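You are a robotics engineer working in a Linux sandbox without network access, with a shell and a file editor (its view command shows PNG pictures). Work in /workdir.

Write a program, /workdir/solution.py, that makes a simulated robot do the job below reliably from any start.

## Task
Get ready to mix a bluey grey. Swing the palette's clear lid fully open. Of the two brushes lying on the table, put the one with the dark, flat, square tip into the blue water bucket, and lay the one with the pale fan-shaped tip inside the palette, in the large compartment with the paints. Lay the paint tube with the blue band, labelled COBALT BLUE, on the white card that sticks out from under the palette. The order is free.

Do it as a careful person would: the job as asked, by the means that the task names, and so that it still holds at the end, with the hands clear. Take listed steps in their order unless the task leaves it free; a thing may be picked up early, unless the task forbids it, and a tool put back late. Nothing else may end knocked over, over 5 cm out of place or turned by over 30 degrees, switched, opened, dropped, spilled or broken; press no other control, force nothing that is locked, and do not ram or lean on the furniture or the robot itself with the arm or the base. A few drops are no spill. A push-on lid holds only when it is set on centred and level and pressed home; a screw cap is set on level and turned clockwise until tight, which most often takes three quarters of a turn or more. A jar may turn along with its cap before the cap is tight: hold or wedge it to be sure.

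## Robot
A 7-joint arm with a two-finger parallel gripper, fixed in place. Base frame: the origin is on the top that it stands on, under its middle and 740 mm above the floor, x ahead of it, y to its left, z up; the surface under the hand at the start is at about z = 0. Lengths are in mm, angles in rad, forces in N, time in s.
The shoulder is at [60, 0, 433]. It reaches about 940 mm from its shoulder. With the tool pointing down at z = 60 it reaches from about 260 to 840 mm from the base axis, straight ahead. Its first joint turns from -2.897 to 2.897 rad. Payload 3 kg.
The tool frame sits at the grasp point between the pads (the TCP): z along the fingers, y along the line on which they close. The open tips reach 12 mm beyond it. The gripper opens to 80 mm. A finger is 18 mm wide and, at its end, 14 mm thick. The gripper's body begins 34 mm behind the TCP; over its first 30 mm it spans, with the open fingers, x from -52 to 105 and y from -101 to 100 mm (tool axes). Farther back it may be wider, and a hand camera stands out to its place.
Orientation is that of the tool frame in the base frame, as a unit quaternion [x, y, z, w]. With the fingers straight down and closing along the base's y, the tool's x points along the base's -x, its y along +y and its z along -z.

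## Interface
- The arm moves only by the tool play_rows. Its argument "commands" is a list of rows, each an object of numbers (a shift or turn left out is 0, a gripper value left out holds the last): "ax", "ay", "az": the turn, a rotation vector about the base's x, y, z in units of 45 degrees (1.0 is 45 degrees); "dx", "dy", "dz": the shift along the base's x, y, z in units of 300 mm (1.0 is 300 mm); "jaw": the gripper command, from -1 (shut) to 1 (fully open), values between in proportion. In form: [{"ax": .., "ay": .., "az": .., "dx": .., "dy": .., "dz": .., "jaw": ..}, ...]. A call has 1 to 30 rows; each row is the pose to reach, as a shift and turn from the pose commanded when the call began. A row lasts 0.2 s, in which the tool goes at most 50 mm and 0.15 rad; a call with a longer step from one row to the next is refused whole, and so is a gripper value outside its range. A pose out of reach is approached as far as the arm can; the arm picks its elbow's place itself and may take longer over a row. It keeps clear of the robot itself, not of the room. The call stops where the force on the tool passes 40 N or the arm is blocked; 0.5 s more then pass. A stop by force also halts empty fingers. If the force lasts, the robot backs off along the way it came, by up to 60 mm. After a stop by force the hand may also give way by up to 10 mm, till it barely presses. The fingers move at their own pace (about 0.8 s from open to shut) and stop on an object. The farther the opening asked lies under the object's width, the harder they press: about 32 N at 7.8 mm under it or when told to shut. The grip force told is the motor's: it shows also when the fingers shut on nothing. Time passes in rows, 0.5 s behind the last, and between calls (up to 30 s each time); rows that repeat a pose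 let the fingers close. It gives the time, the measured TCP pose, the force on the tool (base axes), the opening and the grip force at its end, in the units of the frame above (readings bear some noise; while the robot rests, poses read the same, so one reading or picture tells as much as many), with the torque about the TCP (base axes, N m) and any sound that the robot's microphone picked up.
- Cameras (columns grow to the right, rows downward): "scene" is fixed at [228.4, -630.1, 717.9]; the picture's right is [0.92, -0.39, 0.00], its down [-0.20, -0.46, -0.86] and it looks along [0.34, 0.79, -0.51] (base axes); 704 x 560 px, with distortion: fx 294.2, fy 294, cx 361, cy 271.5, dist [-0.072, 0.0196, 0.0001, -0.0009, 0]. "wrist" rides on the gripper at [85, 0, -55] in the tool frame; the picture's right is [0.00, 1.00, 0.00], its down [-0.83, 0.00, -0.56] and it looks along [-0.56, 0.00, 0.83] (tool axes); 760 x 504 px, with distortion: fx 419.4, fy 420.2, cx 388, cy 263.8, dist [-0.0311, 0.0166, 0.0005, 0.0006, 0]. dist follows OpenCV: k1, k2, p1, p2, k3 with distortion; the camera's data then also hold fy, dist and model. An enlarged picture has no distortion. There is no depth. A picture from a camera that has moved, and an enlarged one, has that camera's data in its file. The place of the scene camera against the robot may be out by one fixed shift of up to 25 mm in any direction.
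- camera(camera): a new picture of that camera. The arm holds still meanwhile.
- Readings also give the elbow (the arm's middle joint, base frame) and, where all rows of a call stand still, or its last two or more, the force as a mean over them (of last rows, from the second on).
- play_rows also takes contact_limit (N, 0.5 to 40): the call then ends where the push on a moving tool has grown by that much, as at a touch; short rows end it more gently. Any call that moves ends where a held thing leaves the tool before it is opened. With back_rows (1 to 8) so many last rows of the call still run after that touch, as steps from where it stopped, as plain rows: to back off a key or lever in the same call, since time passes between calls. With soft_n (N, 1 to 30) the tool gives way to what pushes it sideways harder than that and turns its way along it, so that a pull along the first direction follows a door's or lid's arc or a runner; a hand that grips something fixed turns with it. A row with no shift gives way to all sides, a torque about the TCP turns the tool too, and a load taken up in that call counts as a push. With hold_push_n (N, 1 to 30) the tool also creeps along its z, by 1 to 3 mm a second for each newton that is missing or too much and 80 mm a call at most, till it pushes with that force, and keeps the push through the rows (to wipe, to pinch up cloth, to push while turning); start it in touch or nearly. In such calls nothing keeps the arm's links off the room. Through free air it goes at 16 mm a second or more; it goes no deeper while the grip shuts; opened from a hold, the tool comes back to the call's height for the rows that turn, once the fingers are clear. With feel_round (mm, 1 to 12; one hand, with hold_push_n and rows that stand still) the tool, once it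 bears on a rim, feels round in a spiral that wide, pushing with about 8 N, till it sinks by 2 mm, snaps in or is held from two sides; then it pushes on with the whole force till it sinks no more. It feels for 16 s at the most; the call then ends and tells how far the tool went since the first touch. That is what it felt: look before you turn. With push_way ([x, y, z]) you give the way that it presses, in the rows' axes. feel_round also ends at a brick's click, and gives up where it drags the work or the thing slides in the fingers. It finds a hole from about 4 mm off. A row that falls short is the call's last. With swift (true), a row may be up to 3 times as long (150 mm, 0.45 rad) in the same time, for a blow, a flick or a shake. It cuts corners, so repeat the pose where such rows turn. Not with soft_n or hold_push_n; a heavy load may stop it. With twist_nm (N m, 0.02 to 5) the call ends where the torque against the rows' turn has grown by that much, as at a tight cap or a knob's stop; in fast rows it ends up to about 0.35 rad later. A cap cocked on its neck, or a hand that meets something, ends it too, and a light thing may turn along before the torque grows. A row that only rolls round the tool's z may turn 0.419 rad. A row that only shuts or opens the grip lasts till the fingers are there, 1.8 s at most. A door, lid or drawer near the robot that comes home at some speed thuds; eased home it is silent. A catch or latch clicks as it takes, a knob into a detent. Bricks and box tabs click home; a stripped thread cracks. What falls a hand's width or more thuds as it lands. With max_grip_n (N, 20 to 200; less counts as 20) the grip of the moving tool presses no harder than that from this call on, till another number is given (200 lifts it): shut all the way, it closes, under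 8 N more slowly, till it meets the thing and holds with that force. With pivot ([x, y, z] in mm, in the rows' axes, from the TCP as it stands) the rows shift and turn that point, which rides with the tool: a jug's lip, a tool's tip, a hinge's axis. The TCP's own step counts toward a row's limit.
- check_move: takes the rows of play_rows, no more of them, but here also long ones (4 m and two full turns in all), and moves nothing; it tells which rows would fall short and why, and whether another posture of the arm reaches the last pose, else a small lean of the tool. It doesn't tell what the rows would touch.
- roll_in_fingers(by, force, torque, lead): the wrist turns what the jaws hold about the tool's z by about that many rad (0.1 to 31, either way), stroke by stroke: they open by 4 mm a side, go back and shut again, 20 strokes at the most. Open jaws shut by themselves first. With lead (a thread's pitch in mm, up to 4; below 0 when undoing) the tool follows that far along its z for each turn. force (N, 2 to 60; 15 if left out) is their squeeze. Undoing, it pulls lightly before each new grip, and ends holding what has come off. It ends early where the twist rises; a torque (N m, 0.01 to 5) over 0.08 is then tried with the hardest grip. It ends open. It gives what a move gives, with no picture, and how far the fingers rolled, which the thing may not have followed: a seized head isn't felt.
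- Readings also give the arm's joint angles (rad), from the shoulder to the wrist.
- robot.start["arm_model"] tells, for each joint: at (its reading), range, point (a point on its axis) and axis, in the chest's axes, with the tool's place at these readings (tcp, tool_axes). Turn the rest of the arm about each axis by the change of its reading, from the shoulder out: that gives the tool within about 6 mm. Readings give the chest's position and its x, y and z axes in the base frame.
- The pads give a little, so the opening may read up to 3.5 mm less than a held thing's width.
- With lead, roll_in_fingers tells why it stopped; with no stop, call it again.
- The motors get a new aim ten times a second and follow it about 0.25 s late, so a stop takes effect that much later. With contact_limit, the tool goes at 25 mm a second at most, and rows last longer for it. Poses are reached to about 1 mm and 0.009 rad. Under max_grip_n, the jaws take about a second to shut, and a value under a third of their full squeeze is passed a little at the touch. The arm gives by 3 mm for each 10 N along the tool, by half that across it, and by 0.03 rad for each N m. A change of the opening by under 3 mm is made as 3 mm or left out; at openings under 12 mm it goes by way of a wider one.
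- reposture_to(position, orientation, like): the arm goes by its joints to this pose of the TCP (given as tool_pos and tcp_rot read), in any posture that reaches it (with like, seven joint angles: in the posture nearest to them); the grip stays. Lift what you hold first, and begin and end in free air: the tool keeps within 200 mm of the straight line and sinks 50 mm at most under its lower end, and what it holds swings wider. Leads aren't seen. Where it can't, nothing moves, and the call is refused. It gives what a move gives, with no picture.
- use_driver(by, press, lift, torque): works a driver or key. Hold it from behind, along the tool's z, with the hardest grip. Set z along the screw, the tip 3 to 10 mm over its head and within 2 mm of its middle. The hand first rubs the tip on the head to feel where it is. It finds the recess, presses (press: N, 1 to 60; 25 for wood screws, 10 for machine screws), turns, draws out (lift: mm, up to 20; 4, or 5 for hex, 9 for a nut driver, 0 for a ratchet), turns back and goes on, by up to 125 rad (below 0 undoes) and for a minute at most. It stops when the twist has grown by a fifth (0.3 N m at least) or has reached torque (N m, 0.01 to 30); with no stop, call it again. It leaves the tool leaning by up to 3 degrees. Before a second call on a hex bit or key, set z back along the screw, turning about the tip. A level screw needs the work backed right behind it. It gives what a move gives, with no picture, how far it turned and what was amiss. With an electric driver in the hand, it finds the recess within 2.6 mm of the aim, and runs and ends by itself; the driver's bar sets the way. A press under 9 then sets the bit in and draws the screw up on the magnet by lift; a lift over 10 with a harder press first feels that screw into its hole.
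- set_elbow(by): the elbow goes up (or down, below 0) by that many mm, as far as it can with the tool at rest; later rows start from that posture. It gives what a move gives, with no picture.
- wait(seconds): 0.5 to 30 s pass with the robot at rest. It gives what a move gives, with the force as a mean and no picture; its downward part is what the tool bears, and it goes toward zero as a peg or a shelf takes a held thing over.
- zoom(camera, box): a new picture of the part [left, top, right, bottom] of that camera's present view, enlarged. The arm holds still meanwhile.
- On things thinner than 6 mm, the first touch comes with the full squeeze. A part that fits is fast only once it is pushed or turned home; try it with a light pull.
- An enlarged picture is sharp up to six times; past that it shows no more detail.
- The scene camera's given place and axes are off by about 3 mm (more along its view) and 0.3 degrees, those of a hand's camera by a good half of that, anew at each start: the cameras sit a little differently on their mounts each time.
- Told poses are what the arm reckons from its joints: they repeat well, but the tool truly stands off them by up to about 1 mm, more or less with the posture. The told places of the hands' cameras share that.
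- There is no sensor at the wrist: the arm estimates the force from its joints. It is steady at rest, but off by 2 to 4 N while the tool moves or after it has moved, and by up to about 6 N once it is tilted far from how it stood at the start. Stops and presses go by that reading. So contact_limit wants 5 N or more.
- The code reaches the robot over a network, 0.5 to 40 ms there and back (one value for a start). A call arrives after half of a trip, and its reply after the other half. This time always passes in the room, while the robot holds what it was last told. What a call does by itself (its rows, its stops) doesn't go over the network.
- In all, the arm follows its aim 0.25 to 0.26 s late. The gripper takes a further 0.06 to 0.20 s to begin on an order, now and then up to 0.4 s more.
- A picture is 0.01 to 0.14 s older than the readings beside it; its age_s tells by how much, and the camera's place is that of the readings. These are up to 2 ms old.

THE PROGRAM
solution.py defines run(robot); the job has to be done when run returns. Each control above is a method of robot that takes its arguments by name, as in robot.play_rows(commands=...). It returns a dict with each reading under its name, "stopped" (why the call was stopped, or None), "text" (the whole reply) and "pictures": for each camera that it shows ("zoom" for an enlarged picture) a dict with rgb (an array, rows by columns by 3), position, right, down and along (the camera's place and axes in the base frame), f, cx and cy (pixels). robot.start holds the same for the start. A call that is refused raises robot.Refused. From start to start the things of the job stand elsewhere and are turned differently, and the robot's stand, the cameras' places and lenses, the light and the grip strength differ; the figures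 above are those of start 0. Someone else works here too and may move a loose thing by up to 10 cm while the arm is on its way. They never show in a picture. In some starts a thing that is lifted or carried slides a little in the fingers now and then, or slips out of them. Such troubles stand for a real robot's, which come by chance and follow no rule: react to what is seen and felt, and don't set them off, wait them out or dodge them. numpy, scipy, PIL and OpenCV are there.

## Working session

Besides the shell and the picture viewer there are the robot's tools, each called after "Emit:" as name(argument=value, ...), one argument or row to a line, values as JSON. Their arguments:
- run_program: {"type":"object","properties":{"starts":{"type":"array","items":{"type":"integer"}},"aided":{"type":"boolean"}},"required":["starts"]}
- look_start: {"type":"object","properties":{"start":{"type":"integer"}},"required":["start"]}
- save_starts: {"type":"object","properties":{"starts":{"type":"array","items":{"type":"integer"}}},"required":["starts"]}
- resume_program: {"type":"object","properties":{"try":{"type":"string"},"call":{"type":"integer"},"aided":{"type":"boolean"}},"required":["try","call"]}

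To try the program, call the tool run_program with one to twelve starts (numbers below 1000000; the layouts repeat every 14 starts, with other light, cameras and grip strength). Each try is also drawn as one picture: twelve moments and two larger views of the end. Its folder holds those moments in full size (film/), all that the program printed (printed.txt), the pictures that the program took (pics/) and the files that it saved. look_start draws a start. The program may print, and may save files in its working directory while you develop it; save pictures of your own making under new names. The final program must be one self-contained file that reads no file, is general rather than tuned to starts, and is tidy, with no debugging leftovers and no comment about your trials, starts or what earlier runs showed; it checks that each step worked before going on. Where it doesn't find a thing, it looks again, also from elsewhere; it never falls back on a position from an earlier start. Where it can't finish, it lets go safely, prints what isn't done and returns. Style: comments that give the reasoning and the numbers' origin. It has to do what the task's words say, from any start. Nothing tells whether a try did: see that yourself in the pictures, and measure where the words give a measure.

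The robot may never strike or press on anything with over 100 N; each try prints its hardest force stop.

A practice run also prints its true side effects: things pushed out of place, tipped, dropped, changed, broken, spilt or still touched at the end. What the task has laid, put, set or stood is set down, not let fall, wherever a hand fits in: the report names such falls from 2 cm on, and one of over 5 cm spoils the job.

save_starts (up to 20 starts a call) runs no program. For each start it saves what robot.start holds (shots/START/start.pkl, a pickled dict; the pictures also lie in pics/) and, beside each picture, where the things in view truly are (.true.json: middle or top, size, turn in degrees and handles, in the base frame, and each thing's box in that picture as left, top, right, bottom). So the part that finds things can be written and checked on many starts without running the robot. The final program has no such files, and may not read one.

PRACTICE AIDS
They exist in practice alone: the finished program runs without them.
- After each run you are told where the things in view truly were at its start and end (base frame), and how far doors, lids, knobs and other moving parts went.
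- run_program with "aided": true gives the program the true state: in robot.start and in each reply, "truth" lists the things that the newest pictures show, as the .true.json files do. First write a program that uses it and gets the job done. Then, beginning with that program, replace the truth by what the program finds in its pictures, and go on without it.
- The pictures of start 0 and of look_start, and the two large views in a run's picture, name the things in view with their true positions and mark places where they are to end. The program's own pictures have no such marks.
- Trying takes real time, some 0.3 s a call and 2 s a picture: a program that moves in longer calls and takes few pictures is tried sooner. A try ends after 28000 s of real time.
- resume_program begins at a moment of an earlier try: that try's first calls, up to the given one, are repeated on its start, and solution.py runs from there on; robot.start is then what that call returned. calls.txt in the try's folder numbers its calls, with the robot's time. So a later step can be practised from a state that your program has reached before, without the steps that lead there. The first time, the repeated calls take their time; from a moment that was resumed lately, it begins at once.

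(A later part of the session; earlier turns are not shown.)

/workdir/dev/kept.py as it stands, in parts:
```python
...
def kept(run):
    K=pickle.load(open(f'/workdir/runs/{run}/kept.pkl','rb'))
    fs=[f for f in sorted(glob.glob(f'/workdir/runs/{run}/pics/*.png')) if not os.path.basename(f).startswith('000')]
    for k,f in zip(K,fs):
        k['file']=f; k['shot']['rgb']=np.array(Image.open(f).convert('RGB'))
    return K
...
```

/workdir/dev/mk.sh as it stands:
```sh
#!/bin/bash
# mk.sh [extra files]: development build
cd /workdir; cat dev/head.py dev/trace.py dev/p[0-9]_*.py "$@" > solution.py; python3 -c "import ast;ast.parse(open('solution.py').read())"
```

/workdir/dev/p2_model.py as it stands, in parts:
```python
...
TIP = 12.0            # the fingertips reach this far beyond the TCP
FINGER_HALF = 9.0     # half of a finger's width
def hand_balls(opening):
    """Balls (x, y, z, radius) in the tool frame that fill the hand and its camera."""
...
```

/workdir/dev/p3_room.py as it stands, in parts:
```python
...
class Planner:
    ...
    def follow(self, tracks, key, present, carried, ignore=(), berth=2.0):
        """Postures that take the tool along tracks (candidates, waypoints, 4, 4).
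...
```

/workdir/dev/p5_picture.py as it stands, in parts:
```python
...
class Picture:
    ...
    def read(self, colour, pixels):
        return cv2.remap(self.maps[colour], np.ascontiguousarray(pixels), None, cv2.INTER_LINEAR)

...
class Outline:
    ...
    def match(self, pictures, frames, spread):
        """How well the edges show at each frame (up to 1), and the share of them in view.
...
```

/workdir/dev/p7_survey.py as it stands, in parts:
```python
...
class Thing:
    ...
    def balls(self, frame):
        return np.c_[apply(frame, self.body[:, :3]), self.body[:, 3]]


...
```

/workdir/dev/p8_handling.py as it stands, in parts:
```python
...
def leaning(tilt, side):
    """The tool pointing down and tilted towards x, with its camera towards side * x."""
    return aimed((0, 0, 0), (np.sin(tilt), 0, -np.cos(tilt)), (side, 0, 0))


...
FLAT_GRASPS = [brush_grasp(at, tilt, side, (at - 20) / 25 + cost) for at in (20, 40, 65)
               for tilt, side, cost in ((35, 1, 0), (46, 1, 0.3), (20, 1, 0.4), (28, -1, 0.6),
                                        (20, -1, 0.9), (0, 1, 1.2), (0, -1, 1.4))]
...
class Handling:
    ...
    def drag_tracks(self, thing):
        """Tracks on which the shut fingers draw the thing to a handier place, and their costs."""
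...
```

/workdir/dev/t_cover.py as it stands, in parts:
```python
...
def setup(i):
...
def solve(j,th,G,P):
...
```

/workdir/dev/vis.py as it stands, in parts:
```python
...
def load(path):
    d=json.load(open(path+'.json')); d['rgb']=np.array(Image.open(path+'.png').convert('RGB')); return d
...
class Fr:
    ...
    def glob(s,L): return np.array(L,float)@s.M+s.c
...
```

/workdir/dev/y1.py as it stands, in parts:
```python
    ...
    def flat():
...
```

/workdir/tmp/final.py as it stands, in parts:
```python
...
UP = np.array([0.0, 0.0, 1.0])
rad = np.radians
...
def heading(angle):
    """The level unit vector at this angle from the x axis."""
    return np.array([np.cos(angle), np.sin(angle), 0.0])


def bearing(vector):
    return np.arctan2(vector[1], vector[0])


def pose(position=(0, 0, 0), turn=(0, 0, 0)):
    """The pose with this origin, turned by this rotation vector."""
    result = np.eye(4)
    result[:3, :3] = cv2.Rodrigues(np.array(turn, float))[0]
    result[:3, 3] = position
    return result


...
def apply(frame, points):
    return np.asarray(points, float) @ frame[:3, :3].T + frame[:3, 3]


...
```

Emit:
run_program(
  starts=[200,201,202,203,204,205,206],
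  aided=false,
)

```text
start 200: the program ran to its end; ended at 227 s after 160 calls; force stops 0; side effects: none; picture: runs/031_start200/film.png
truly, at the start (base frame, mm): palette lid middle [622.0, -43.0, 197.0], turned to 0.3 degrees (shut 0.0, open 109.0); flat brush middle [674.0, -498.0, 5.0], turned -179.0 degrees; water bucket middle [882.0, -201.0, 93.0], turned -130.0 degrees; fan stippler brush middle [212.0, -271.0, 4.0], turned 45.0 degrees; palette top [624.0, -41.0, 158.0], turned -130.0 degrees; paint tube middle [265.0, 159.0, 8.0], turned -135.0 degrees; test board middle [595.0, -22.0, 151.0], turned -130.0 degrees
truly, at the end (base frame, mm): palette lid middle [741.0, 96.0, 265.0], turned to 109.0 degrees (shut 0.0, open 109.0); flat brush middle [811.0, -211.0, 101.0], turned 18.0 degrees; water bucket middle [882.0, -201.0, 93.0], turned -130.0 degrees; fan stippler brush middle [624.0, -33.0, 162.0], turned -41.0 degrees; palette top [624.0, -41.0, 158.0], turned -130.0 degrees; paint tube middle [470.0, 84.0, 161.0], turned -42.0 degrees; test board middle [595.0, -22.0, 151.0], turned -130.0 degrees; rigger brush middle [720.0, -138.0, 174.0], turned 50.0 degrees; detail brush middle [732.0, -138.0, 161.0], turned 50.0 degrees; canvas middle [892.0, 38.0, 638.0], turned -130.0 degrees; round brush middle [719.0, -123.0, 161.0], turned 50.0 degrees; easel frame middle [900.0, 61.0, 537.0], turned to 0.0 degrees (shut 0.0, open 7.0); palette middle [624.0, -41.0, 169.0], turned -130.0 degrees
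truly, parts that move: palette lid turns from 0 (shut) to 109 (open) degrees: 0.3 at the start, 0.3 to 109 on the way, 109 at the end; easel frame turns from 0 (shut) to 7 (open) degrees: 0 at the start, 0 to 0 on the way, 0 at the end; upper paint drawer slides from 0 (shut) to 155 (open) mm: 0 at the start, 0 to 0 on the way, 0 at the end; lower paint drawer slides from 0 (shut) to 155 (open) mm: 0 at the start, 0 to 0 on the way, 0 at the end; bucket handle turns from -36 (shut) to 100 (open) degrees: -36 at the start, -36 to -36 on the way, -36 at the end

start 201: the program ran to its end; ended at 197 s after 141 calls; force stops 0; side effects: none; picture: runs/031_start201/film.png
truly, at the start (base frame, mm): palette lid middle [409.0, -471.0, 197.0], turned to 0.3 degrees (shut 0.0, open 109.0); flat brush middle [91.0, -551.0, 5.0], turned 148.0 degrees; water bucket middle [342.0, -774.0, 93.0], turned -88.0 degrees; fan stippler brush middle [95.0, -311.0, 4.0], turned 172.0 degrees; palette top [412.0, -470.0, 158.0], turned -175.0 degrees; paint tube middle [300.0, -75.0, 8.0], turned -180.0 degrees; test board middle [405.0, -437.0, 151.0], turned -175.0 degrees
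truly, at the end (base frame, mm): palette lid middle [592.0, -456.0, 265.0], turned to 109.0 degrees (shut 0.0, open 109.0); flat brush middle [397.0, -795.0, 98.0], turned 170.0 degrees; water bucket middle [342.0, -774.0, 93.0], turned -88.0 degrees; fan stippler brush middle [420.0, -464.0, 162.0], turned -85.0 degrees; palette top [412.0, -470.0, 158.0], turned -175.0 degrees; paint tube middle [390.0, -272.0, 161.0], turned -87.0 degrees; test board middle [405.0, -437.0, 151.0], turned -175.0 degrees; rigger brush middle [411.0, -606.0, 174.0], turned 5.0 degrees; detail brush middle [420.0, -616.0, 161.0], turned 5.0 degrees; round brush middle [422.0, -596.0, 161.0], turned 5.0 degrees
truly, parts that move: palette lid turns from 0 (shut) to 109 (open) degrees: 0.3 at the start, 0.3 to 109 on the way, 109 at the end; easel frame turns from 0 (shut) to 7 (open) degrees: 0 at the start, 0 to 0 on the way, 0 at the end; upper paint drawer slides from 0 (shut) to 155 (open) mm: 0 at the start, 0 to 0 on the way, 0 at the end; bucket handle turns from -36 (shut) to 100 (open) degrees: -36 at the start, -36 to -36 on the way, -36 at the end; lower paint drawer slides from 0 (shut) to 155 (open) mm: 0 at the start, 0 to 0 on the way, 0 at the end

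start 202: the program ran to its end; ended at 267 s after 192 calls; force stops 0; side effects: none; picture: runs/031_start202/film.png
truly, at the start (base frame, mm): palette lid middle [622.0, -43.0, 197.0], turned to 0.3 degrees (shut 0.0, open 109.0); flat brush middle [633.0, -358.0, 5.0], turned -53.0 degrees; water bucket middle [882.0, -201.0, 93.0], turned -130.0 degrees; fan stippler brush middle [285.0, -152.0, 4.0], turned 168.0 degrees; palette top [624.0, -41.0, 158.0], turned -130.0 degrees; paint tube middle [265.0, 159.0, 8.0], turned -135.0 degrees; test board middle [595.0, -22.0, 151.0], turned -130.0 degrees
truly, at the end (base frame, mm): palette lid middle [741.0, 96.0, 265.0], turned to 109.0 degrees (shut 0.0, open 109.0); flat brush middle [814.0, -213.0, 100.0], turned 22.0 degrees; water bucket middle [882.0, -201.0, 93.0], turned -130.0 degrees; fan stippler brush middle [629.0, -31.0, 162.0], turned -36.0 degrees; palette top [624.0, -41.0, 158.0], turned -130.0 degrees; paint tube middle [472.0, 86.0, 161.0], turned -40.0 degrees; test board middle [595.0, -22.0, 151.0], turned -130.0 degrees; rigger brush middle [720.0, -138.0, 174.0], turned 50.0 degrees; canvas middle [892.0, 38.0, 638.0], turned -130.0 degrees; detail brush middle [732.0, -138.0, 161.0], turned 50.0 degrees; round brush middle [720.0, -123.0, 161.0], turned 50.0 degrees; easel frame middle [900.0, 61.0, 537.0], turned to 0.0 degrees (shut 0.0, open 7.0); palette middle [624.0, -41.0, 169.0], turned -130.0 degrees
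truly, parts that move: palette lid turns from 0 (shut) to 109 (open) degrees: 0.3 at the start, 0.3 to 109 on the way, 109 at the end; easel frame turns from 0 (shut) to 7 (open) degrees: 0 at the start, 0 to 0 on the way, 0 at the end; strut wing nut turns from 0 (shut) to 180 (open) degrees: 0 at the start, 0 to 0 on the way, 0 at the end; upper paint drawer slides from 0 (shut) to 155 (open) mm: 0 at the start, 0 to 0 on the way, 0 at the end; lower paint drawer slides from 0 (shut) to 155 (open) mm: 0 at the start, 0 to 0 on the way, 0 at the end; bucket handle turns from -36 (shut) to 100 (open) degrees: -36 at the start, -36 to -36 on the way, -36 at the end

start 203: the program ran to its end; ended at 206 s after 156 calls; force stops 0; side effects: none; picture: runs/031_start203/film.png
truly, at the start (base frame, mm): palette lid middle [587.0, -8.0, 197.0], turned to 0.3 degrees (shut 0.0, open 109.0); flat brush middle [453.0, -403.0, 5.0], turned 88.0 degrees; water bucket middle [846.0, -166.0, 93.0], turned -130.0 degrees; fan stippler brush middle [265.0, -165.0, 4.0], turned 31.0 degrees; palette top [588.0, -6.0, 158.0], turned -130.0 degrees; paint tube middle [230.0, 194.0, 8.0], turned -135.0 degrees; test board middle [560.0, 13.0, 151.0], turned -130.0 degrees; rigger brush middle [685.0, -102.0, 187.0], turned 50.0 degrees; palette middle [588.0, -6.0, 169.0], turned -130.0 degrees; round brush middle [684.0, -88.0, 161.0], turned 50.0 degrees; canvas middle [856.0, 73.0, 638.0], turned -130.0 degrees; detail brush middle [697.0, -103.0, 161.0], turned 50.0 degrees
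truly, at the end (base frame, mm): palette lid middle [705.0, 132.0, 265.0], turned to 109.0 degrees (shut 0.0, open 109.0); flat brush middle [776.0, -176.0, 101.0], turned 19.0 degrees; water bucket middle [846.0, -166.0, 93.0], turned -130.0 degrees; fan stippler brush middle [590.0, 3.0, 162.0], turned -40.0 degrees; palette top [589.0, -6.0, 158.0], turned -130.0 degrees; paint tube middle [433.0, 119.0, 161.0], turned -41.0 degrees; test board middle [560.0, 13.0, 151.0], turned -130.0 degrees; rigger brush middle [684.0, -102.0, 174.0], turned 50.0 degrees; canvas middle [856.0, 73.0, 638.0], turned -130.0 degrees; detail brush middle [697.0, -103.0, 161.0], turned 50.0 degrees; round brush middle [684.0, -87.0, 161.0], turned 50.0 degrees; easel frame middle [865.0, 96.0, 537.0], turned to 0.0 degrees (shut 0.0, open 7.0); palette middle [589.0, -6.0, 169.0], turned -130.0 degrees
truly, parts that move: palette lid turns from 0 (shut) to 109 (open) degrees: 0.3 at the start, 0.3 to 109 on the way, 109 at the end; easel frame turns from 0 (shut) to 7 (open) degrees: 0 at the start, 0 to 0 on the way, 0 at the end; upper paint drawer slides from 0 (shut) to 155 (open) mm: 0 at the start, 0 to 0 on the way, 0 at the end; lower paint drawer slides from 0 (shut) to 155 (open) mm: 0 at the start, 0 to 0 on the way, 0 at the end; bucket handle turns from -36 (shut) to 100 (open) degrees: -36 at the start, -36 to -36 on the way, -36 at the end

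start 204: the program ran to its end; ended at 197 s after 144 calls; force stops 0; side effects: none; picture: runs/031_start204/film.png
truly, at the start (base frame, mm): palette lid middle [622.0, -43.0, 197.0], turned to 0.3 degrees (shut 0.0, open 109.0); flat brush middle [649.0, -427.0, 5.0], turned -49.0 degrees; water bucket middle [819.0, -281.0, 93.0], turned 52.0 degrees; fan stippler brush middle [216.0, -254.0, 4.0], turned -50.0 degrees; palette top [624.0, -41.0, 158.0], turned -130.0 degrees; paint tube middle [265.0, 159.0, 8.0], turned -135.0 degrees; test board middle [595.0, -22.0, 151.0], turned -130.0 degrees; palette middle [624.0, -41.0, 169.0], turned -130.0 degrees; canvas middle [892.0, 38.0, 638.0], turned -130.0 degrees
truly, at the end (base frame, mm): palette lid middle [741.0, 96.0, 265.0], turned to 109.0 degrees (shut 0.0, open 109.0); flat brush middle [749.0, -293.0, 101.0], turned 21.0 degrees; water bucket middle [819.0, -281.0, 93.0], turned 52.0 degrees; fan stippler brush middle [624.0, -32.0, 162.0], turned -40.0 degrees; palette top [624.0, -41.0, 158.0], turned -130.0 degrees; test board middle [595.0, -22.0, 151.0], turned -130.0 degrees; rigger brush middle [720.0, -138.0, 174.0], turned 50.0 degrees; detail brush middle [732.0, -138.0, 161.0], turned 50.0 degrees; round brush middle [719.0, -123.0, 161.0], turned 50.0 degrees; bucket handle middle [754.0, -229.0, 110.0], turned to -36.0 degrees (shut -36.0, open 100.0); palette middle [624.0, -41.0, 169.0], turned -130.0 degrees
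truly, parts that move: palette lid turns from 0 (shut) to 109 (open) degrees: 0.3 at the start, 0.3 to 109 on the way, 109 at the end; easel frame turns from 0 (shut) to 7 (open) degrees: 0 at the start, 0 to 0 on the way, 0 at the end; strut wing nut turns from 0 (shut) to 180 (open) degrees: 0 at the start, 0 to 0 on the way, 0 at the end; upper paint drawer slides from 0 (shut) to 155 (open) mm: 0 at the start, 0 to 0 on the way, 0 at the end; bucket handle turns from -36 (shut) to 100 (open) degrees: -36 at the start, -36 to -36 on the way, -36 at the end; lower paint drawer slides from 0 (shut) to 155 (open) mm: 0 at the start, 0 to 0 on the way, 0 at the end; water mister trigger turns from 0 (shut) to 20 (open) degrees: -0 at the start, -0 to -0 on the way, -0 at the end

start 205: the program ran to its end; ended at 220 s after 152 calls; force stops 0; side effects: none; picture: runs/031_start205/film.png
truly, at the start (base frame, mm): palette lid middle [409.0, -471.0, 197.0], turned to 0.3 degrees (shut 0.0, open 109.0); flat brush middle [75.0, -511.0, 5.0], turned -136.0 degrees; water bucket middle [444.0, -782.0, 93.0], turned 177.0 degrees; fan stippler brush middle [66.0, -317.0, 4.0], turned -98.0 degrees; palette top [412.0, -471.0, 158.0], turned -175.0 degrees; paint tube middle [300.0, -76.0, 8.0], turned -180.0 degrees; test board middle [405.0, -437.0, 151.0], turned -175.0 degrees; canvas middle [657.0, -604.0, 638.0], turned -175.0 degrees; easel frame middle [679.0, -594.0, 537.0], turned to 0.0 degrees (shut 0.0, open 7.0)
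truly, at the end (base frame, mm): palette lid middle [592.0, -456.0, 265.0], turned to 109.0 degrees (shut 0.0, open 109.0); flat brush middle [393.0, -747.0, 99.0], turned -44.0 degrees; water bucket middle [444.0, -782.0, 93.0], turned 177.0 degrees; fan stippler brush middle [418.0, -461.0, 162.0], turned -84.0 degrees; palette top [412.0, -471.0, 158.0], turned -175.0 degrees; paint tube middle [388.0, -271.0, 161.0], turned -87.0 degrees; test board middle [405.0, -437.0, 151.0], turned -175.0 degrees; rigger brush middle [412.0, -607.0, 174.0], turned 5.0 degrees; detail brush middle [420.0, -616.0, 161.0], turned 5.0 degrees; round brush middle [422.0, -596.0, 161.0], turned 5.0 degrees; canvas middle [657.0, -604.0, 638.0], turned -175.0 degrees; easel frame middle [679.0, -594.0, 537.0], turned to 0.0 degrees (shut 0.0, open 7.0); palette middle [412.0, -471.0, 169.0], turned -175.0 degrees
truly, parts that move: palette lid turns from 0 (shut) to 109 (open) degrees: 0.3 at the start, 0.3 to 109 on the way, 109 at the end; easel frame turns from 0 (shut) to 7 (open) degrees: 0 at the start, 0 to 0 on the way, 0 at the end; upper paint drawer slides from 0 (shut) to 155 (open) mm: 0 at the start, 0 to 0 on the way, 0 at the end; bucket handle turns from -36 (shut) to 100 (open) degrees: -36 at the start, -36 to -36 on the way, -36 at the end; lower paint drawer slides from 0 (shut) to 155 (open) mm: 0 at the start, 0 to 0 on the way, 0 at the end

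start 206: the program ran to its end; ended at 662 s after 408 calls; force stops 0; side effects: none; picture: runs/031_start206/film.png
truly, at the start (base frame, mm): palette lid middle [409.0, -571.0, 197.0], turned to 0.3 degrees (shut 0.0, open 109.0); flat brush middle [90.0, -623.0, 5.0], turned -41.0 degrees; water bucket middle [481.0, -866.0, 93.0], turned -175.0 degrees; fan stippler brush middle [73.0, -281.0, 4.0], turned 152.0 degrees; palette top [412.0, -571.0, 158.0], turned -175.0 degrees; paint tube middle [300.0, -176.0, 8.0], turned -180.0 degrees; test board middle [405.0, -537.0, 151.0], turned -175.0 degrees; palette middle [412.0, -571.0, 169.0], turned -175.0 degrees; canvas middle [657.0, -704.0, 638.0], turned -175.0 degrees
truly, at the end (base frame, mm): palette lid middle [591.0, -556.0, 265.0], turned to 109.0 degrees (shut 0.0, open 109.0); flat brush middle [229.0, -907.0, 5.0], turned 127.0 degrees; water bucket middle [481.0, -866.0, 93.0], turned -175.0 degrees; fan stippler brush middle [417.0, -564.0, 162.0], turned -85.0 degrees; palette top [412.0, -571.0, 158.0], turned -175.0 degrees; paint tube middle [391.0, -374.0, 161.0], turned -87.0 degrees; test board middle [405.0, -537.0, 151.0], turned -175.0 degrees; rigger brush middle [411.0, -707.0, 174.0], turned 5.0 degrees; detail brush middle [419.0, -716.0, 161.0], turned 5.0 degrees; round brush middle [422.0, -696.0, 161.0], turned 5.0 degrees; bucket handle middle [488.0, -949.0, 110.0], turned to -36.0 degrees (shut -36.0, open 100.0); palette middle [412.0, -571.0, 169.0], turned -175.0 degrees; upper paint drawer middle [384.0, -541.0, 95.0], slid to 0.0 (shut 0.0, open 155.0)
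truly, parts that move: palette lid turns from 0 (shut) to 109 (open) degrees: 0.3 at the start, 0.3 to 109 on the way, 109 at the end; easel frame turns from 0 (shut) to 7 (open) degrees: 0 at the start, 0 to 0 on the way, 0 at the end; strut wing nut turns from 0 (shut) to 180 (open) degrees: 0 at the start, 0 to 0 on the way, 0 at the end; upper paint drawer slides from 0 (shut) to 155 (open) mm: 0 at the start, 0 to 0 on the way, 0 at the end; bucket handle turns from -36 (shut) to 100 (open) degrees: -36 at the start, -36 to -36 on the way, -36 at the end; lower paint drawer slides from 0 (shut) to 155 (open) mm: 0 at the start, 0 to 0 on the way, 0 at the end
Not done: putting the flat brush into the bucket, as the hand can't get at it.
```

```bash
cd /workdir; ls runs/031_start206 runs/031_start206/film; cat runs/031_start206/printed.txt; wc -l runs/031_start206/calls.txt; cut -c1-170 runs/031_start206/calls.txt | sed -n '95,200p'
```

```text
runs/031_start206:
calls.txt
film
film.png
pics
printed.txt
solution.py

runs/031_start206/film:
00_0s.png
01_47s.png
02_95s.png
03_143s.png
04_205s.png
05_268s.png
06_362s.png
07_422s.png
08_484s.png
09_547s.png
10_611s.png
11_662s.png
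Not done: putting the flat brush into the bucket, as the hand can't get at it.
408 runs/031_start206/calls.txt
95 134.9 s reposture_to
96 134.9 s camera
97 137.8 s reposture_to
98 137.8 s camera
99 139.6 s reposture_to
100 140.9 s reposture_to
101 140.9 s camera
102 142.6 s reposture_to
103 142.6 s camera
104 143.2 s camera
105 146.7 s play_rows
106 148.3 s reposture_to
107 149.9 s reposture_to
108 149.9 s check_move
109 151.0 s play_rows
110 153.5 s play_rows
111 155.2 s play_rows
112 155.9 s play_rows
113 155.9 s camera
114 157.0 s play_rows
115 158.1 s play_rows
116 159.6 s play_rows
117 162.7 s reposture_to
118 164.9 s reposture_to
119 166.6 s reposture_to
120 167.8 s reposture_to
121 167.8 s camera
122 169.4 s reposture_to
123 170.4 s reposture_to
124 170.4 s camera
125 171.8 s reposture_to
126 171.8 s camera
127 172.6 s camera
128 180.3 s reposture_to
129 181.5 s reposture_to
130 181.5 s camera
131 184.2 s reposture_to
132 185.7 s reposture_to
133 185.7 s camera
134 187.8 s reposture_to
135 187.8 s camera
136 188.5 s camera
137 195.6 s reposture_to
138 197.8 s reposture_to
139 197.8 s camera
140 200.3 s reposture_to
141 201.7 s reposture_to
142 201.7 s camera
143 203.9 s reposture_to
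144 203.9 s camera
145 204.7 s camera
146 212.0 s reposture_to
147 214.2 s reposture_to
148 214.2 s camera
149 216.7 s reposture_to
150 217.9 s reposture_to
151 217.9 s camera
152 220.8 s reposture_to
153 220.8 s camera
154 221.5 s camera
155 228.6 s reposture_to
156 230.8 s reposture_to
157 230.8 s camera
158 233.3 s reposture_to
159 234.7 s reposture_to
160 234.7 s camera
161 236.9 s reposture_to
162 236.9 s camera
163 237.6 s camera
164 245.5 s reposture_to
165 247.0 s reposture_to
166 247.0 s camera
167 248.9 s reposture_to
168 250.9 s reposture_to
169 250.9 s camera
170 253.0 s reposture_to
171 253.0 s camera
172 253.7 s camera
173 260.3 s reposture_to
174 261.8 s reposture_to
175 261.8 s camera
176 264.3 s reposture_to
177 265.5 s reposture_to
178 265.5 s camera
179 267.6 s reposture_to
180 267.6 s camera
181 268.4 s camera
182 276.2 s reposture_to
183 278.4 s reposture_to
184 278.4 s camera
185 280.9 s reposture_to
186 282.3 s reposture_to
187 282.3 s camera
188 285.1 s reposture_to
189 285.1 s camera
190 285.8 s camera
191 292.9 s reposture_to
192 295.1 s reposture_to
193 295.1 s camera
194 297.6 s reposture_to
195 299.0 s reposture_to
196 299.0 s camera
197 301.2 s reposture_to
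198 301.2 s camera
199 301.9 s camera
200 309.4 s reposture_to
```

View /workdir/runs/031_start206/film.png

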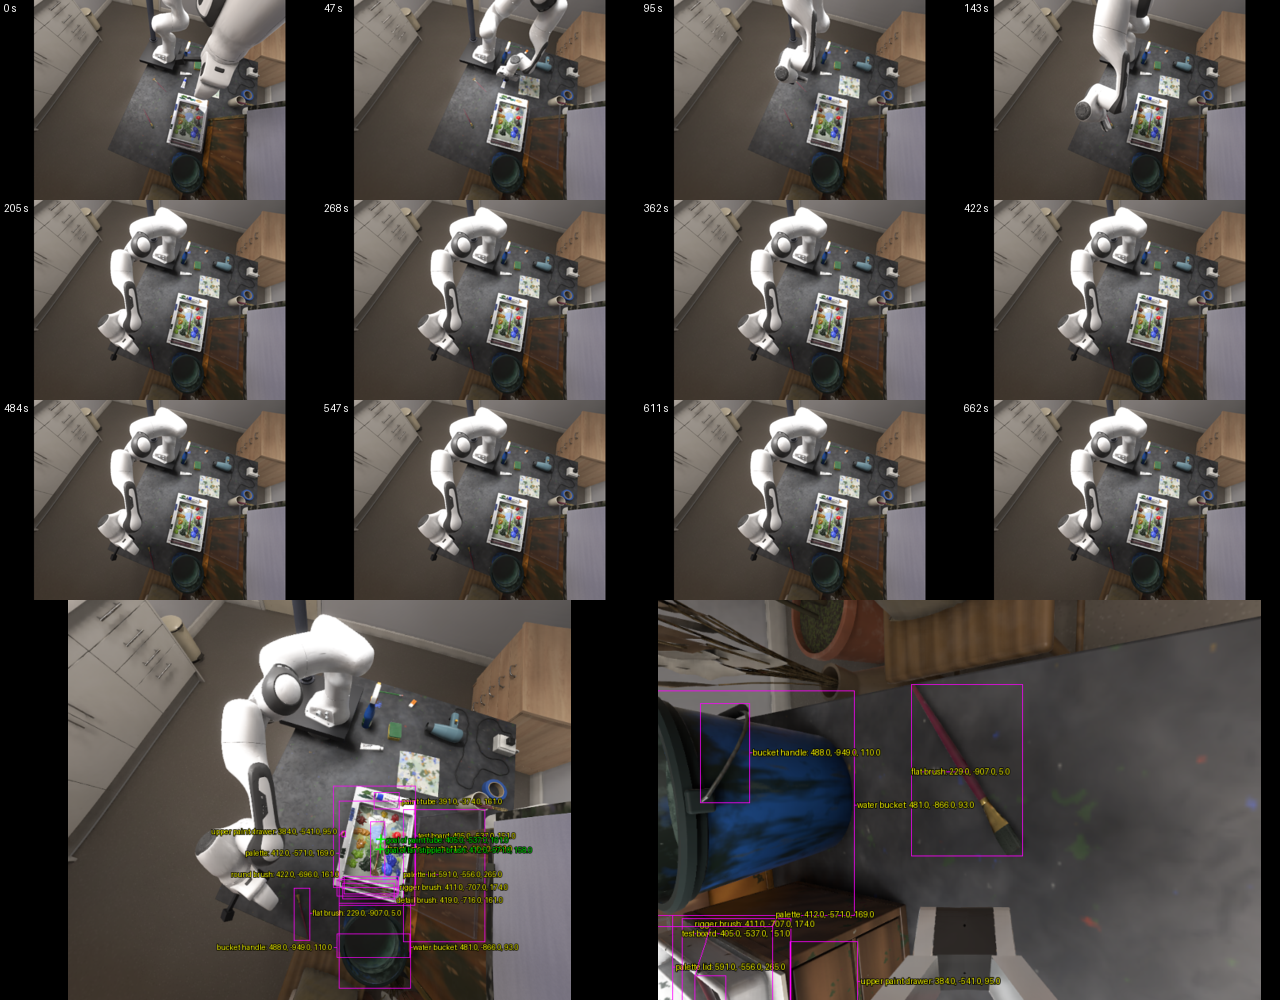

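```bash
cd /workdir; dev/mk.sh; cat dev/t_cover.py dev/t_plan.py dev/off.py dev/layouts.py; cat dev/lg.sh dev/sum.sh dev/fin.py
```

```text
# t_cover.py layout thing n seed : can a thing dropped anywhere near the walls be got?
exec(open('/workdir/dev/t_plan.py').read().split("if __name__")[0])
class Done(Exception): pass
def setup(i):
    j=job_for(i); S=j.survey; H=j.handling; H.in_the_way=lambda *a:0
    S.lid_angle=LID_OPEN; S.lid_angles=[LID_OPEN]; S.set_palette(); A=j.arm
    A.reading=dict(A.reading); A.reading['joint angles']=np.array([0,0,0,1.9,0,1.3,-.8])
    def pick(thing,grasp,plan): raise Done('S' if sys._getframe(1).f_code.co_name!='bring' else 'P')
    H.pick=pick
    def so(*a,**k): raise Done('D',sys._getframe(1).f_locals['track'])
    A.set_opening=so
    return j
def solve(j,th,G,P):
    s=''
    for _ in range(4):
        try: j.bring(th,G,P,None)
        except Done as d:
            s+=d.args[0]
            if d.args[0]!='D': return s
            t=d.args[1]; th.frame=shifted(th.frame,0.8*(t[3]-t[2])[:3,3]*(1,1,0))
        except Setback as e: return s+'x'
    return s+'x'
def sample(j,th,rng):
    S=j.survey
    while 1:
        u,v,a=rng.uniform(-150,450),rng.uniform(-450,400),rng.uniform(0,2*np.pi)
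        F=S.card@pose((u,v,th.axis_z),UP*a)@pose((-th.body[:,0].mean(),0,0)); b=th.balls(F)
        d=j.room.distance(b[:,:3],j.room.standing())-b[:,3]
        if 0<d.min()<70 and np.linalg.norm(th.middle(F)[:2]-S.bucket[:2,3])>80 and np.linalg.norm(th.middle(F))>140 and (v<160 or u>-60 and th is j.flat): return F,(round(u),round(v),round(np.degrees(a)))
if __name__=='__main__':
    i,w,n,seed=map(int,sys.argv[1:5]); j=setup(i); rng=np.random.default_rng(seed)
    th,G,P=((j.tube,TUBE_GRASPS,j.tube_plans),(j.fan,FAN_GRASPS,j.fan_plans),(j.flat,FLAT_GRASPS,j.flat_plans))[w]
    res={}; t0=time.time()
    for k in range(n):
        th.frame,where=sample(j,th,rng); th.handled=True; r=np.linalg.norm(th.middle(th.frame)[:2])
        res.setdefault(solve(j,th,G,P),[]).append((*where,round(r)))
    print(i,th.name,{k:len(v) for k,v in res.items()},f'{(time.time()-t0)/n:.1f}s')
    for k,v in res.items():
        if k.endswith('x'): print('  ',k,*sorted(v))
exec(open('/workdir/dev/off.py').read())
class R:
    def __init__(s,st): s.start=st
def job_for(i):
    st=start(i); T=truth(i); j=Job(R(st)); S=j.survey; S.card=S.tray=tframe(T['palette']); S.set_palette(); S.set_bucket(tframe(T['water bucket'])); S.last_close=S.first[0]
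    for th,n in ((j.tube,'paint tube'),(j.fan,'fan stippler brush'),(j.flat,'flat brush')): th.frame=tframe(T[n]); th.frame[2,3]=th.axis_z
    return j
if __name__=='__main__':
  for i in range(14):
    j=job_for(i); H=j.handling; t0=time.time(); H.in_the_way=lambda *a:0
    ways = [(yaw, slide) for yaw in (0, 15, -15, 30, -30, 40) for slide in (0, -40, 40)]
    pl=H.plans([j.lid_track(rad(y),s) for y,s in ways],[abs(y)/40+abs(s)/200 for y,s in ways],hand_balls(0),key=1,ignore=('lid','tray'))
    s=f'{i} lid {ways[pl[0].index] if pl else None}'
    j.survey.lid_angle=LID_OPEN; j.survey.lid_angles=[LID_OPEN]; j.survey.set_palette()
    for th,G,P in ((j.tube,TUBE_GRASPS,j.tube_plans),(j.fan,FAN_GRASPS,j.fan_plans),(j.flat,FLAT_GRASPS,j.flat_plans)):
        picks=H.pick_plans(th,th.frame,G); s+=f' | {th.name[:4]} {len(picks)}'
        for p in picks[:2]:
            q=P(np.linalg.inv(G[p.index].tool)); s+=f' [{p.index}:{p.cost:.1f}+{q[0].cost if q else np.nan:.1f}]'
    print(s,open('tmp/log.txt').read().split('\n')[-2][-32:],f'{time.time()-t0:.1f}s')
import sys,os,glob,json,pickle,time
sys.path.insert(0,'/workdir/dev')
os.chdir('/workdir/tmp')
for f in ['head','trace','p0_things','p1_geometry','p2_model','p3_room','p4_arm','p5_picture','p6_find','p7_survey','p8_handling','p9_job']:
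    if os.path.exists(f'/workdir/dev/{f}.py'): exec(compile(open(f'/workdir/dev/{f}.py').read(),f,'exec'))
os.chdir('/workdir')
import vis
from PIL import Image
np.set_printoptions(suppress=True,precision=2,linewidth=170)
def start(i): return pickle.load(open(f'/workdir/shots/{i}/start.pkl','rb'))
def truth(i):
    seen={}
    for j in (i%14,i%14+14,i%14+28):
      for cam in ['scene','wrist']:
        for t in json.load(open(f'/workdir/shots/{j}/pics/000_{cam}.true.json'))['things']:
            if t['name']=='palette' and 'top' not in t: continue
            if t['name']=='paint tube' and t['yaw'] not in (-135,-180,-90,180): continue
            seen.setdefault(t['name'],t)
    return seen
def tframe(t):
    n=t['name']
    if n=='palette': return pose([*(t.get('top') or t['centre'])[:2],0],UP*rad(t['yaw']-.3))
    if n=='water bucket': return pose([*t['centre'][:2],0])
    if n=='paint tube': a=rad(t['yaw']+90); return pose(np.array(t['centre'])-23*heading(a)+4*UP,UP*a)
    a=rad(t['yaw']); return pose(np.array(t['centre'])-100*heading(a),UP*a)
def err(F,T,mid=(0,0,0)):
    D=np.linalg.inv(T)@F; return np.r_[apply(D,mid)-mid,np.degrees(bearing(D[:3,0]))].round(1)
def draw(shot,pic,outline,frame,im=None,col=(255,255,0)):
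    im=shot['rgb'].copy() if im is None else im
    R=outline._facing(frame[None],pic.origin)[0]
    for p in pic.project(outline.points@R.T+frame[:3,3]): cv2.circle(im,(int(p[0]*4),int(p[1]*4)),5,col,-1,cv2.LINE_AA,2)
    return im
def sheet(ims,cols,scale,out='tmp/m.png'):
    ims=[cv2.resize(i,None,fx=scale,fy=scale,interpolation=cv2.INTER_AREA if scale<1 else cv2.INTER_CUBIC) for i in ims]; H=max(i.shape[0] for i in ims); W=max(i.shape[1] for i in ims)
    o=np.zeros((H*((len(ims)+cols-1)//cols),W*cols,3),np.uint8)
    for k,i in enumerate(ims): o[k//cols*H:k//cols*H+i.shape[0],k%cols*W:k%cols*W+i.shape[1]]=i
    Image.fromarray(o).save(out)
import json,pickle,numpy as np
def layout(i):
    seen={}
    for cam in ['scene','wrist']:
        for t in json.load(open(f'/workdir/shots/{i}/pics/000_{cam}.true.json'))['things']:
            if t['name']=='palette' and 'top' not in t: continue
            seen[t['name']]=t
    return pickle.load(open(f'/workdir/shots/{i}/start.pkl','rb')),seen
#!/bin/bash
# lg.sh run [grep -v pattern]
sed -E 's/np.float64\(([-0-9.]*)\)/\1/g; s/np.int64\(([-0-9.]*)\)/\1/g; s/ +/ /g; s/\[ /[/g' /workdir/runs/$1/log.txt | grep -Ev "${2:-^$}" | cut -c1-${3:-150}
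#!/bin/bash
# sum.sh RUNPREFIX: short account of the troubles in each try
for r in /workdir/runs/$1_*; do b=$(basename $r); echo "== $b $(cat $r/printed.txt | tail -3 | cut -c1-200)"; /workdir/dev/lg.sh $b ' card |rough' 110 | grep -E 'SETBACK|LOST|SHORT|REFUSED|drag|not found|^[0-9.]+ ! ' | grep -v 'left the tool' | sed -E 's/SETBACK //; s/it slipped out of the fingers/SLIP/; s/it no longer lay between the fingers/MOVED/; s/lay_|dip_//; s/ err .*//' | cut -c1-${2:-70} | tr '\n' ';'; echo; done
# fin.py RUNPREFIX : last true places seen in aided tries, in the palette's frame
exec(open('/workdir/dev/kept.py').read())
for r in sorted(glob.glob(f'/workdir/runs/{sys.argv[1]}_*')):
    K=pickle.load(open(r+'/kept.pkl','rb')); T=K[-1]['truth']; inv=np.linalg.inv(tframe(T['palette']))
    f=lambda n: apply(inv,T[n]['centre']).round().astype(int)
    print(r[-8:],'tube',f('paint tube'),'fan',f('fan stippler brush'),'flat: r',round(np.linalg.norm((f('flat brush')-f('water bucket'))[:2])),'z',f('flat brush')[2],'tilt',T['flat brush']['tilt'])
```

Emit:
run_program(
  starts=[206],
  aided=true,
)

```text
start 206: the program ran to its end; ended at 219 s after 161 calls; force stops 0; side effects: none; picture: runs/032_start206/film.png
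truly, at the start (base frame, mm): palette lid middle [409.0, -571.0, 197.0], turned to 0.3 degrees (shut 0.0, open 109.0); flat brush middle [90.0, -623.0, 5.0], turned -41.0 degrees; water bucket middle [481.0, -866.0, 93.0], turned -175.0 degrees; fan stippler brush middle [73.0, -281.0, 4.0], turned 152.0 degrees; palette top [412.0, -571.0, 158.0], turned -175.0 degrees; paint tube middle [300.0, -176.0, 8.0], turned -180.0 degrees; test board middle [405.0, -537.0, 151.0], turned -175.0 degrees; palette middle [412.0, -571.0, 169.0], turned -175.0 degrees; canvas middle [657.0, -704.0, 638.0], turned -175.0 degrees
truly, at the end (base frame, mm): palette lid middle [592.0, -556.0, 265.0], turned to 109.0 degrees (shut 0.0, open 109.0); flat brush middle [431.0, -841.0, 98.0], turned -11.0 degrees; water bucket middle [481.0, -866.0, 93.0], turned -175.0 degrees; fan stippler brush middle [419.0, -563.0, 162.0], turned -83.0 degrees; palette top [413.0, -571.0, 158.0], turned -175.0 degrees; paint tube middle [390.0, -374.0, 161.0], turned -86.0 degrees; test board middle [405.0, -537.0, 151.0], turned -175.0 degrees; canvas middle [657.0, -704.0, 638.0], turned -175.0 degrees; easel frame middle [679.0, -694.0, 537.0], turned to 0.0 degrees (shut 0.0, open 7.0); rigger brush middle [413.0, -707.0, 174.0], turned 5.0 degrees; round brush middle [423.0, -696.0, 161.0], turned 5.0 degrees; detail brush middle [421.0, -716.0, 161.0], turned 5.0 degrees; palette middle [413.0, -571.0, 169.0], turned -175.0 degrees
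truly, parts that move: palette lid turns from 0 (shut) to 109 (open) degrees: 0.3 at the start, 0.3 to 109 on the way, 109 at the end; easel frame turns from 0 (shut) to 7 (open) degrees: 0 at the start, 0 to 0 on the way, 0 at the end; strut wing nut turns from 0 (shut) to 180 (open) degrees: 0 at the start, 0 to 0 on the way, 0 at the end; upper paint drawer slides from 0 (shut) to 155 (open) mm: 0 at the start, 0 to 0 on the way, 0 at the end; bucket handle turns from -36 (shut) to 100 (open) degrees: -36 at the start, -36 to -36 on the way, -36 at the end; lower paint drawer slides from 0 (shut) to 155 (open) mm: 0 at the start, 0 to 0 on the way, 0 at the end; water mister trigger turns from 0 (shut) to 20 (open) degrees: -0 at the start, -0 to -0 on the way, -0 at the end
```

```bash
cd /workdir; dev/lg.sh 032_start206 ' card |rough| tray ' 130 | tail -22; cat > tmp/r.py <<'EOF'
exec(open('/workdir/dev/t_cover.py').read().split("if __name__")[0])
j=setup(10); K=j.arm.kinematics; P=j.arm.planner
print(K.shoulder,K.low,K.high)
az=bearing((229,-907))
for deg in (0,20,35,48,56,62,68,75):
  for side in (1,-1):
    best=0
    rs=np.arange(760,1020,5)
    tracks=[]
    for r in rs:
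        tool=pose(turn=UP*az)@leaning(rad(deg),side)
        lowest=(-side*np.copysign(FINGER_HALF,deg),0,TIP)
        tool[:3,3]=r*heading(az)+3*UP-apply(tool,lowest); tracks.append([tool])
    idx,post,cost=P.follow(tracks,0,j.arm.posture,hand_balls(0),berth=1)
    print(deg,side,rs[idx].max() if len(idx) else None, post[np.argmax(idx),0].round(2) if len(idx) else '')
a=rad(127); j.flat.frame=pose(np.array([229,-907,4])-100*heading(a),UP*a); j.flat.handled=True
print(np.linalg.norm(j.flat.balls(j.flat.frame)[:,:2],axis=1).round())
print(solve(j,j.flat,FLAT_GRASPS,j.flat_plans), len(list(j.handling.drag_tracks(j.flat))))
EOF
python3 tmp/r.py
```

```text
152.2 found fan brush 0.65 err [-3 1 -1] yaw 0 pitch 1/0
154.9 bucket 0.43 1.0 err [0 -1 0] yaw 175 pitch 0/0
159.6 found flat brush 0.77 err [-2 0 -2] yaw 1 pitch 1/0
159.6 dip gap 44 lean 13 1 6.59
159.6 dip gap 44 lean 13 1 6.59
159.6 dip gap 52 lean 18 1 6.58
159.6 dip gap 61 lean 17 1 8.0
159.6 dip gap 61 lean 17 1 7.78
159.6 dip gap 31 lean 4 1 5.85
159.6 dip gap 61 lean 17 1 7.27
159.6 dip gap 47 lean 4 1 6.36
159.6 dip gap 72 lean 2 1 9.08
159.6 bring flat brush (0, 1.38, 6.59)
172.2 confirm 0.42 0.49 0.42 -6 err [-2 0 -1] yaw 1 pitch 0/0
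173.4 shut flat brush -1.0 4.4 40.9
176.0 dip gap 39 lean 12 1 6.61
184.9 bucket again 0.44 0.12 [475. 804.]
193.8 lowered 0.7 err [-1 0 1] yaw -1 pitch -77/102
194.7 MOVE flat br [439 -844 142] -> [431 -841 98] -11.0 111
206.4 lid seen 110 0.62
211.4 found paint tube 0.59 err [-1 1 4] yaw 2 pitch 5/82
215.6 found fan brush 0.67 err [-2 2 -1] yaw 0 pitch 1/0Traceback (most recent call last):
  File "/workdir/tmp/r.py", line 1, in <module>
    exec(open('/workdir/dev/t_cover.py').read().split("if __name__")[0])
    ~~~~^^^^^^^^^^^^^^^^^^^^^^^^^^^^^^^^^^^^^^^^^^^^^^^^^^^^^^^^^^^^^^^^
  File "<string>", line 2
    exec(open('/workdir/dev/t_plan.py').read().split("
                                                     ^
SyntaxError: unterminated string literal (detected at line 2)
```

```bash
cd /workdir; sed -i '1s/.*/exec(open("\/workdir\/dev\/t_cover.py").read().split("\\nif __name__")[0])/' tmp/r.py; python3 tmp/r.py
```

```text
[ 60.1   -0.02 433.1 ] [-2.86 -1.73 -2.86  0.1  -2.86 -0.58 -3.65] [2.86 1.73 2.86 3.04 2.86 3.12 2.08]
0 1 780 [-1.46  1.62  0.23  0.47 -0.26  1.06 -3.17]
0 -1 780 [-1.39  1.61 -0.04  0.48  0.05  1.06 -0.08]
20 1 825 [-1.58  1.53  0.36  0.78 -0.52  0.54 -3.04]
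20 -1 780 [-1.52  1.29  0.14  1.23 -0.26  0.29  0.05]
35 1 850 [-1.58  1.63  0.35  0.72 -0.59  0.24 -2.98]
35 -1 835 [-1.52  1.5   0.18  0.94 -0.36  0.11  0.1 ]
48 1 840 [-1.57  1.64  0.15  0.76 -0.93 -0.11 -2.49]
48 -1 None 
56 1 None 
56 -1 None 
62 1 None 
62 -1 None 
68 1 None 
68 -1 None 
75 1 None 
75 -1 None 
[1026. 1008.  991.  974.  956.  939.  922.  905.  888.  871.  851.  856.  847.]
x 864
```

```bash
cd /workdir; cat dev/kept.py; cat > tmp/s.py <<'EOF'
exec(open('/workdir/dev/kept.py').read())
import re
rows=[]
for r in sorted(glob.glob('/workdir/runs/0[123]*_*')):
    if not os.path.exists(r+'/log.txt') or not os.path.exists(r+'/kept.pkl'): continue
    L=open(r+'/log.txt').read().split('\n'); K=pickle.load(open(r+'/kept.pkl','rb'))
    if not K or not K[-1]['truth']: continue
    shut=None
    for n,l in enumerate(L):
        m=re.match(r'([\d.]+) shut (\w+)',l)
        if m: shut=(float(m[1]),m[2])
        if 'left the tool' in l and shut:
            t=float(l.split()[0]); p=np.array(eval(re.findall(r'\[[-\d., ]+\]',l)[-2]))
            name={'flat':'flat brush','fan':'fan stippler brush','paint':'paint tube'}[shut[1]]
            ks=[k for k in K if t+2<k['time']<t+14 and not k['held']]
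            if not ks or name not in ks[-1]['truth']: continue
            c=np.array(ks[-1]['truth'][name]['centre']); sh=np.array([60,0])
            rows.append((shut[1],p[2],f"{r[-12:]} {shut[1]} dt {t-shut[0]:.1f} tcp z {p[2]:.0f} r {np.linalg.norm(p[:2]-sh):.0f} -> z {c[2]:.0f} r {np.linalg.norm(c[:2]-sh):.0f} moved {np.linalg.norm(c[:2]-p[:2]):.0f}"))
for r in sorted(rows): print(r[2])
EOF
python3 tmp/s.py
```

```text
exec(open('/workdir/dev/off.py').read())
def kept(run):
    K=pickle.load(open(f'/workdir/runs/{run}/kept.pkl','rb'))
    fs=[f for f in sorted(glob.glob(f'/workdir/runs/{run}/pics/*.png')) if not os.path.basename(f).startswith('000')]
    for k,f in zip(K,fs):
        k['file']=f; k['shot']['rgb']=np.array(Image.open(f).convert('RGB'))
    return K
def tool_of(k):
    T=pose(k['reading']['tool_pos']); T[:3,:3]=Rotation.from_quat(k['reading']['tcp_rot']).as_matrix(); return T
/022_start98 fan dt 2.2 tcp z 66 r 353 -> z 4 r 357 moved 9
030_start114 fan dt 2.5 tcp z 98 r 478 -> z 4 r 473 moved 9
030_start112 fan dt 7.3 tcp z 99 r 334 -> z 4 r 370 moved 44
s/022_start7 fan dt 6.2 tcp z 131 r 380 -> z 4 r 376 moved 17
s/022_start7 fan dt 4.7 tcp z 134 r 400 -> z 4 r 427 moved 28
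/022_start98 fan dt 6.7 tcp z 141 r 351 -> z 4 r 358 moved 16
030_start112 fan dt 6.0 tcp z 149 r 429 -> z 4 r 436 moved 19
/022_start99 fan dt 6.8 tcp z 164 r 424 -> z 4 r 407 moved 18
030_start113 fan dt 15.5 tcp z 186 r 590 -> z 162 r 567 moved 30
030_start112 fan dt 7.6 tcp z 212 r 455 -> z 4 r 472 moved 22
/022_start98 fan dt 12.0 tcp z 249 r 536 -> z 162 r 534 moved 11
s/017_start2 fan dt 6.2 tcp z 307 r 535 -> z 4 r 558 moved 63
030_start114 fan dt 13.1 tcp z 310 r 603 -> z 4 r 621 moved 20
030_start107 flat dt 2.3 tcp z 83 r 460 -> z 5 r 506 moved 76
s/022_start7 flat dt 2.4 tcp z 84 r 622 -> z 5 r 566 moved 76
/026_start11 flat dt 2.7 tcp z 96 r 559 -> z 5 r 466 moved 98
030_start107 flat dt 2.5 tcp z 96 r 576 -> z 5 r 619 moved 76
/020_start12 flat dt 2.7 tcp z 120 r 380 -> z 5 r 438 moved 68
030_start112 flat dt 6.5 tcp z 122 r 529 -> z 5 r 607 moved 79
030_start114 flat dt 5.6 tcp z 129 r 671 -> z 5 r 695 moved 76
030_start107 flat dt 6.3 tcp z 166 r 553 -> z 5 r 619 moved 89
030_start114 flat dt 7.6 tcp z 272 r 673 -> z 5 r 754 moved 105
s/020_start7 flat dt 8.9 tcp z 396 r 744 -> z -285 r 959 moved 224
/022_start99 paint dt 22.2 tcp z 14 r 301 -> z 8 r 390 moved 152
s/020_start7 paint dt 2.9 tcp z 82 r 278 -> z 8 r 290 moved 32
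025_start100 paint dt 4.2 tcp z 121 r 309 -> z 8 r 319 moved 73
s/020_start7 paint dt 2.9 tcp z 124 r 259 -> z 8 r 276 moved 45
s/020_start7 paint dt 3.1 tcp z 125 r 274 -> z 8 r 282 moved 55
022_start102 paint dt 3.1 tcp z 126 r 259 -> z 8 r 246 moved 45
025_start101 paint dt 4.6 tcp z 138 r 334 -> z 8 r 333 moved 70
s/022_start7 paint dt 4.5 tcp z 153 r 321 -> z 8 r 378 moved 57
/022_start99 paint dt 4.6 tcp z 210 r 397 -> z 8 r 492 moved 95
```

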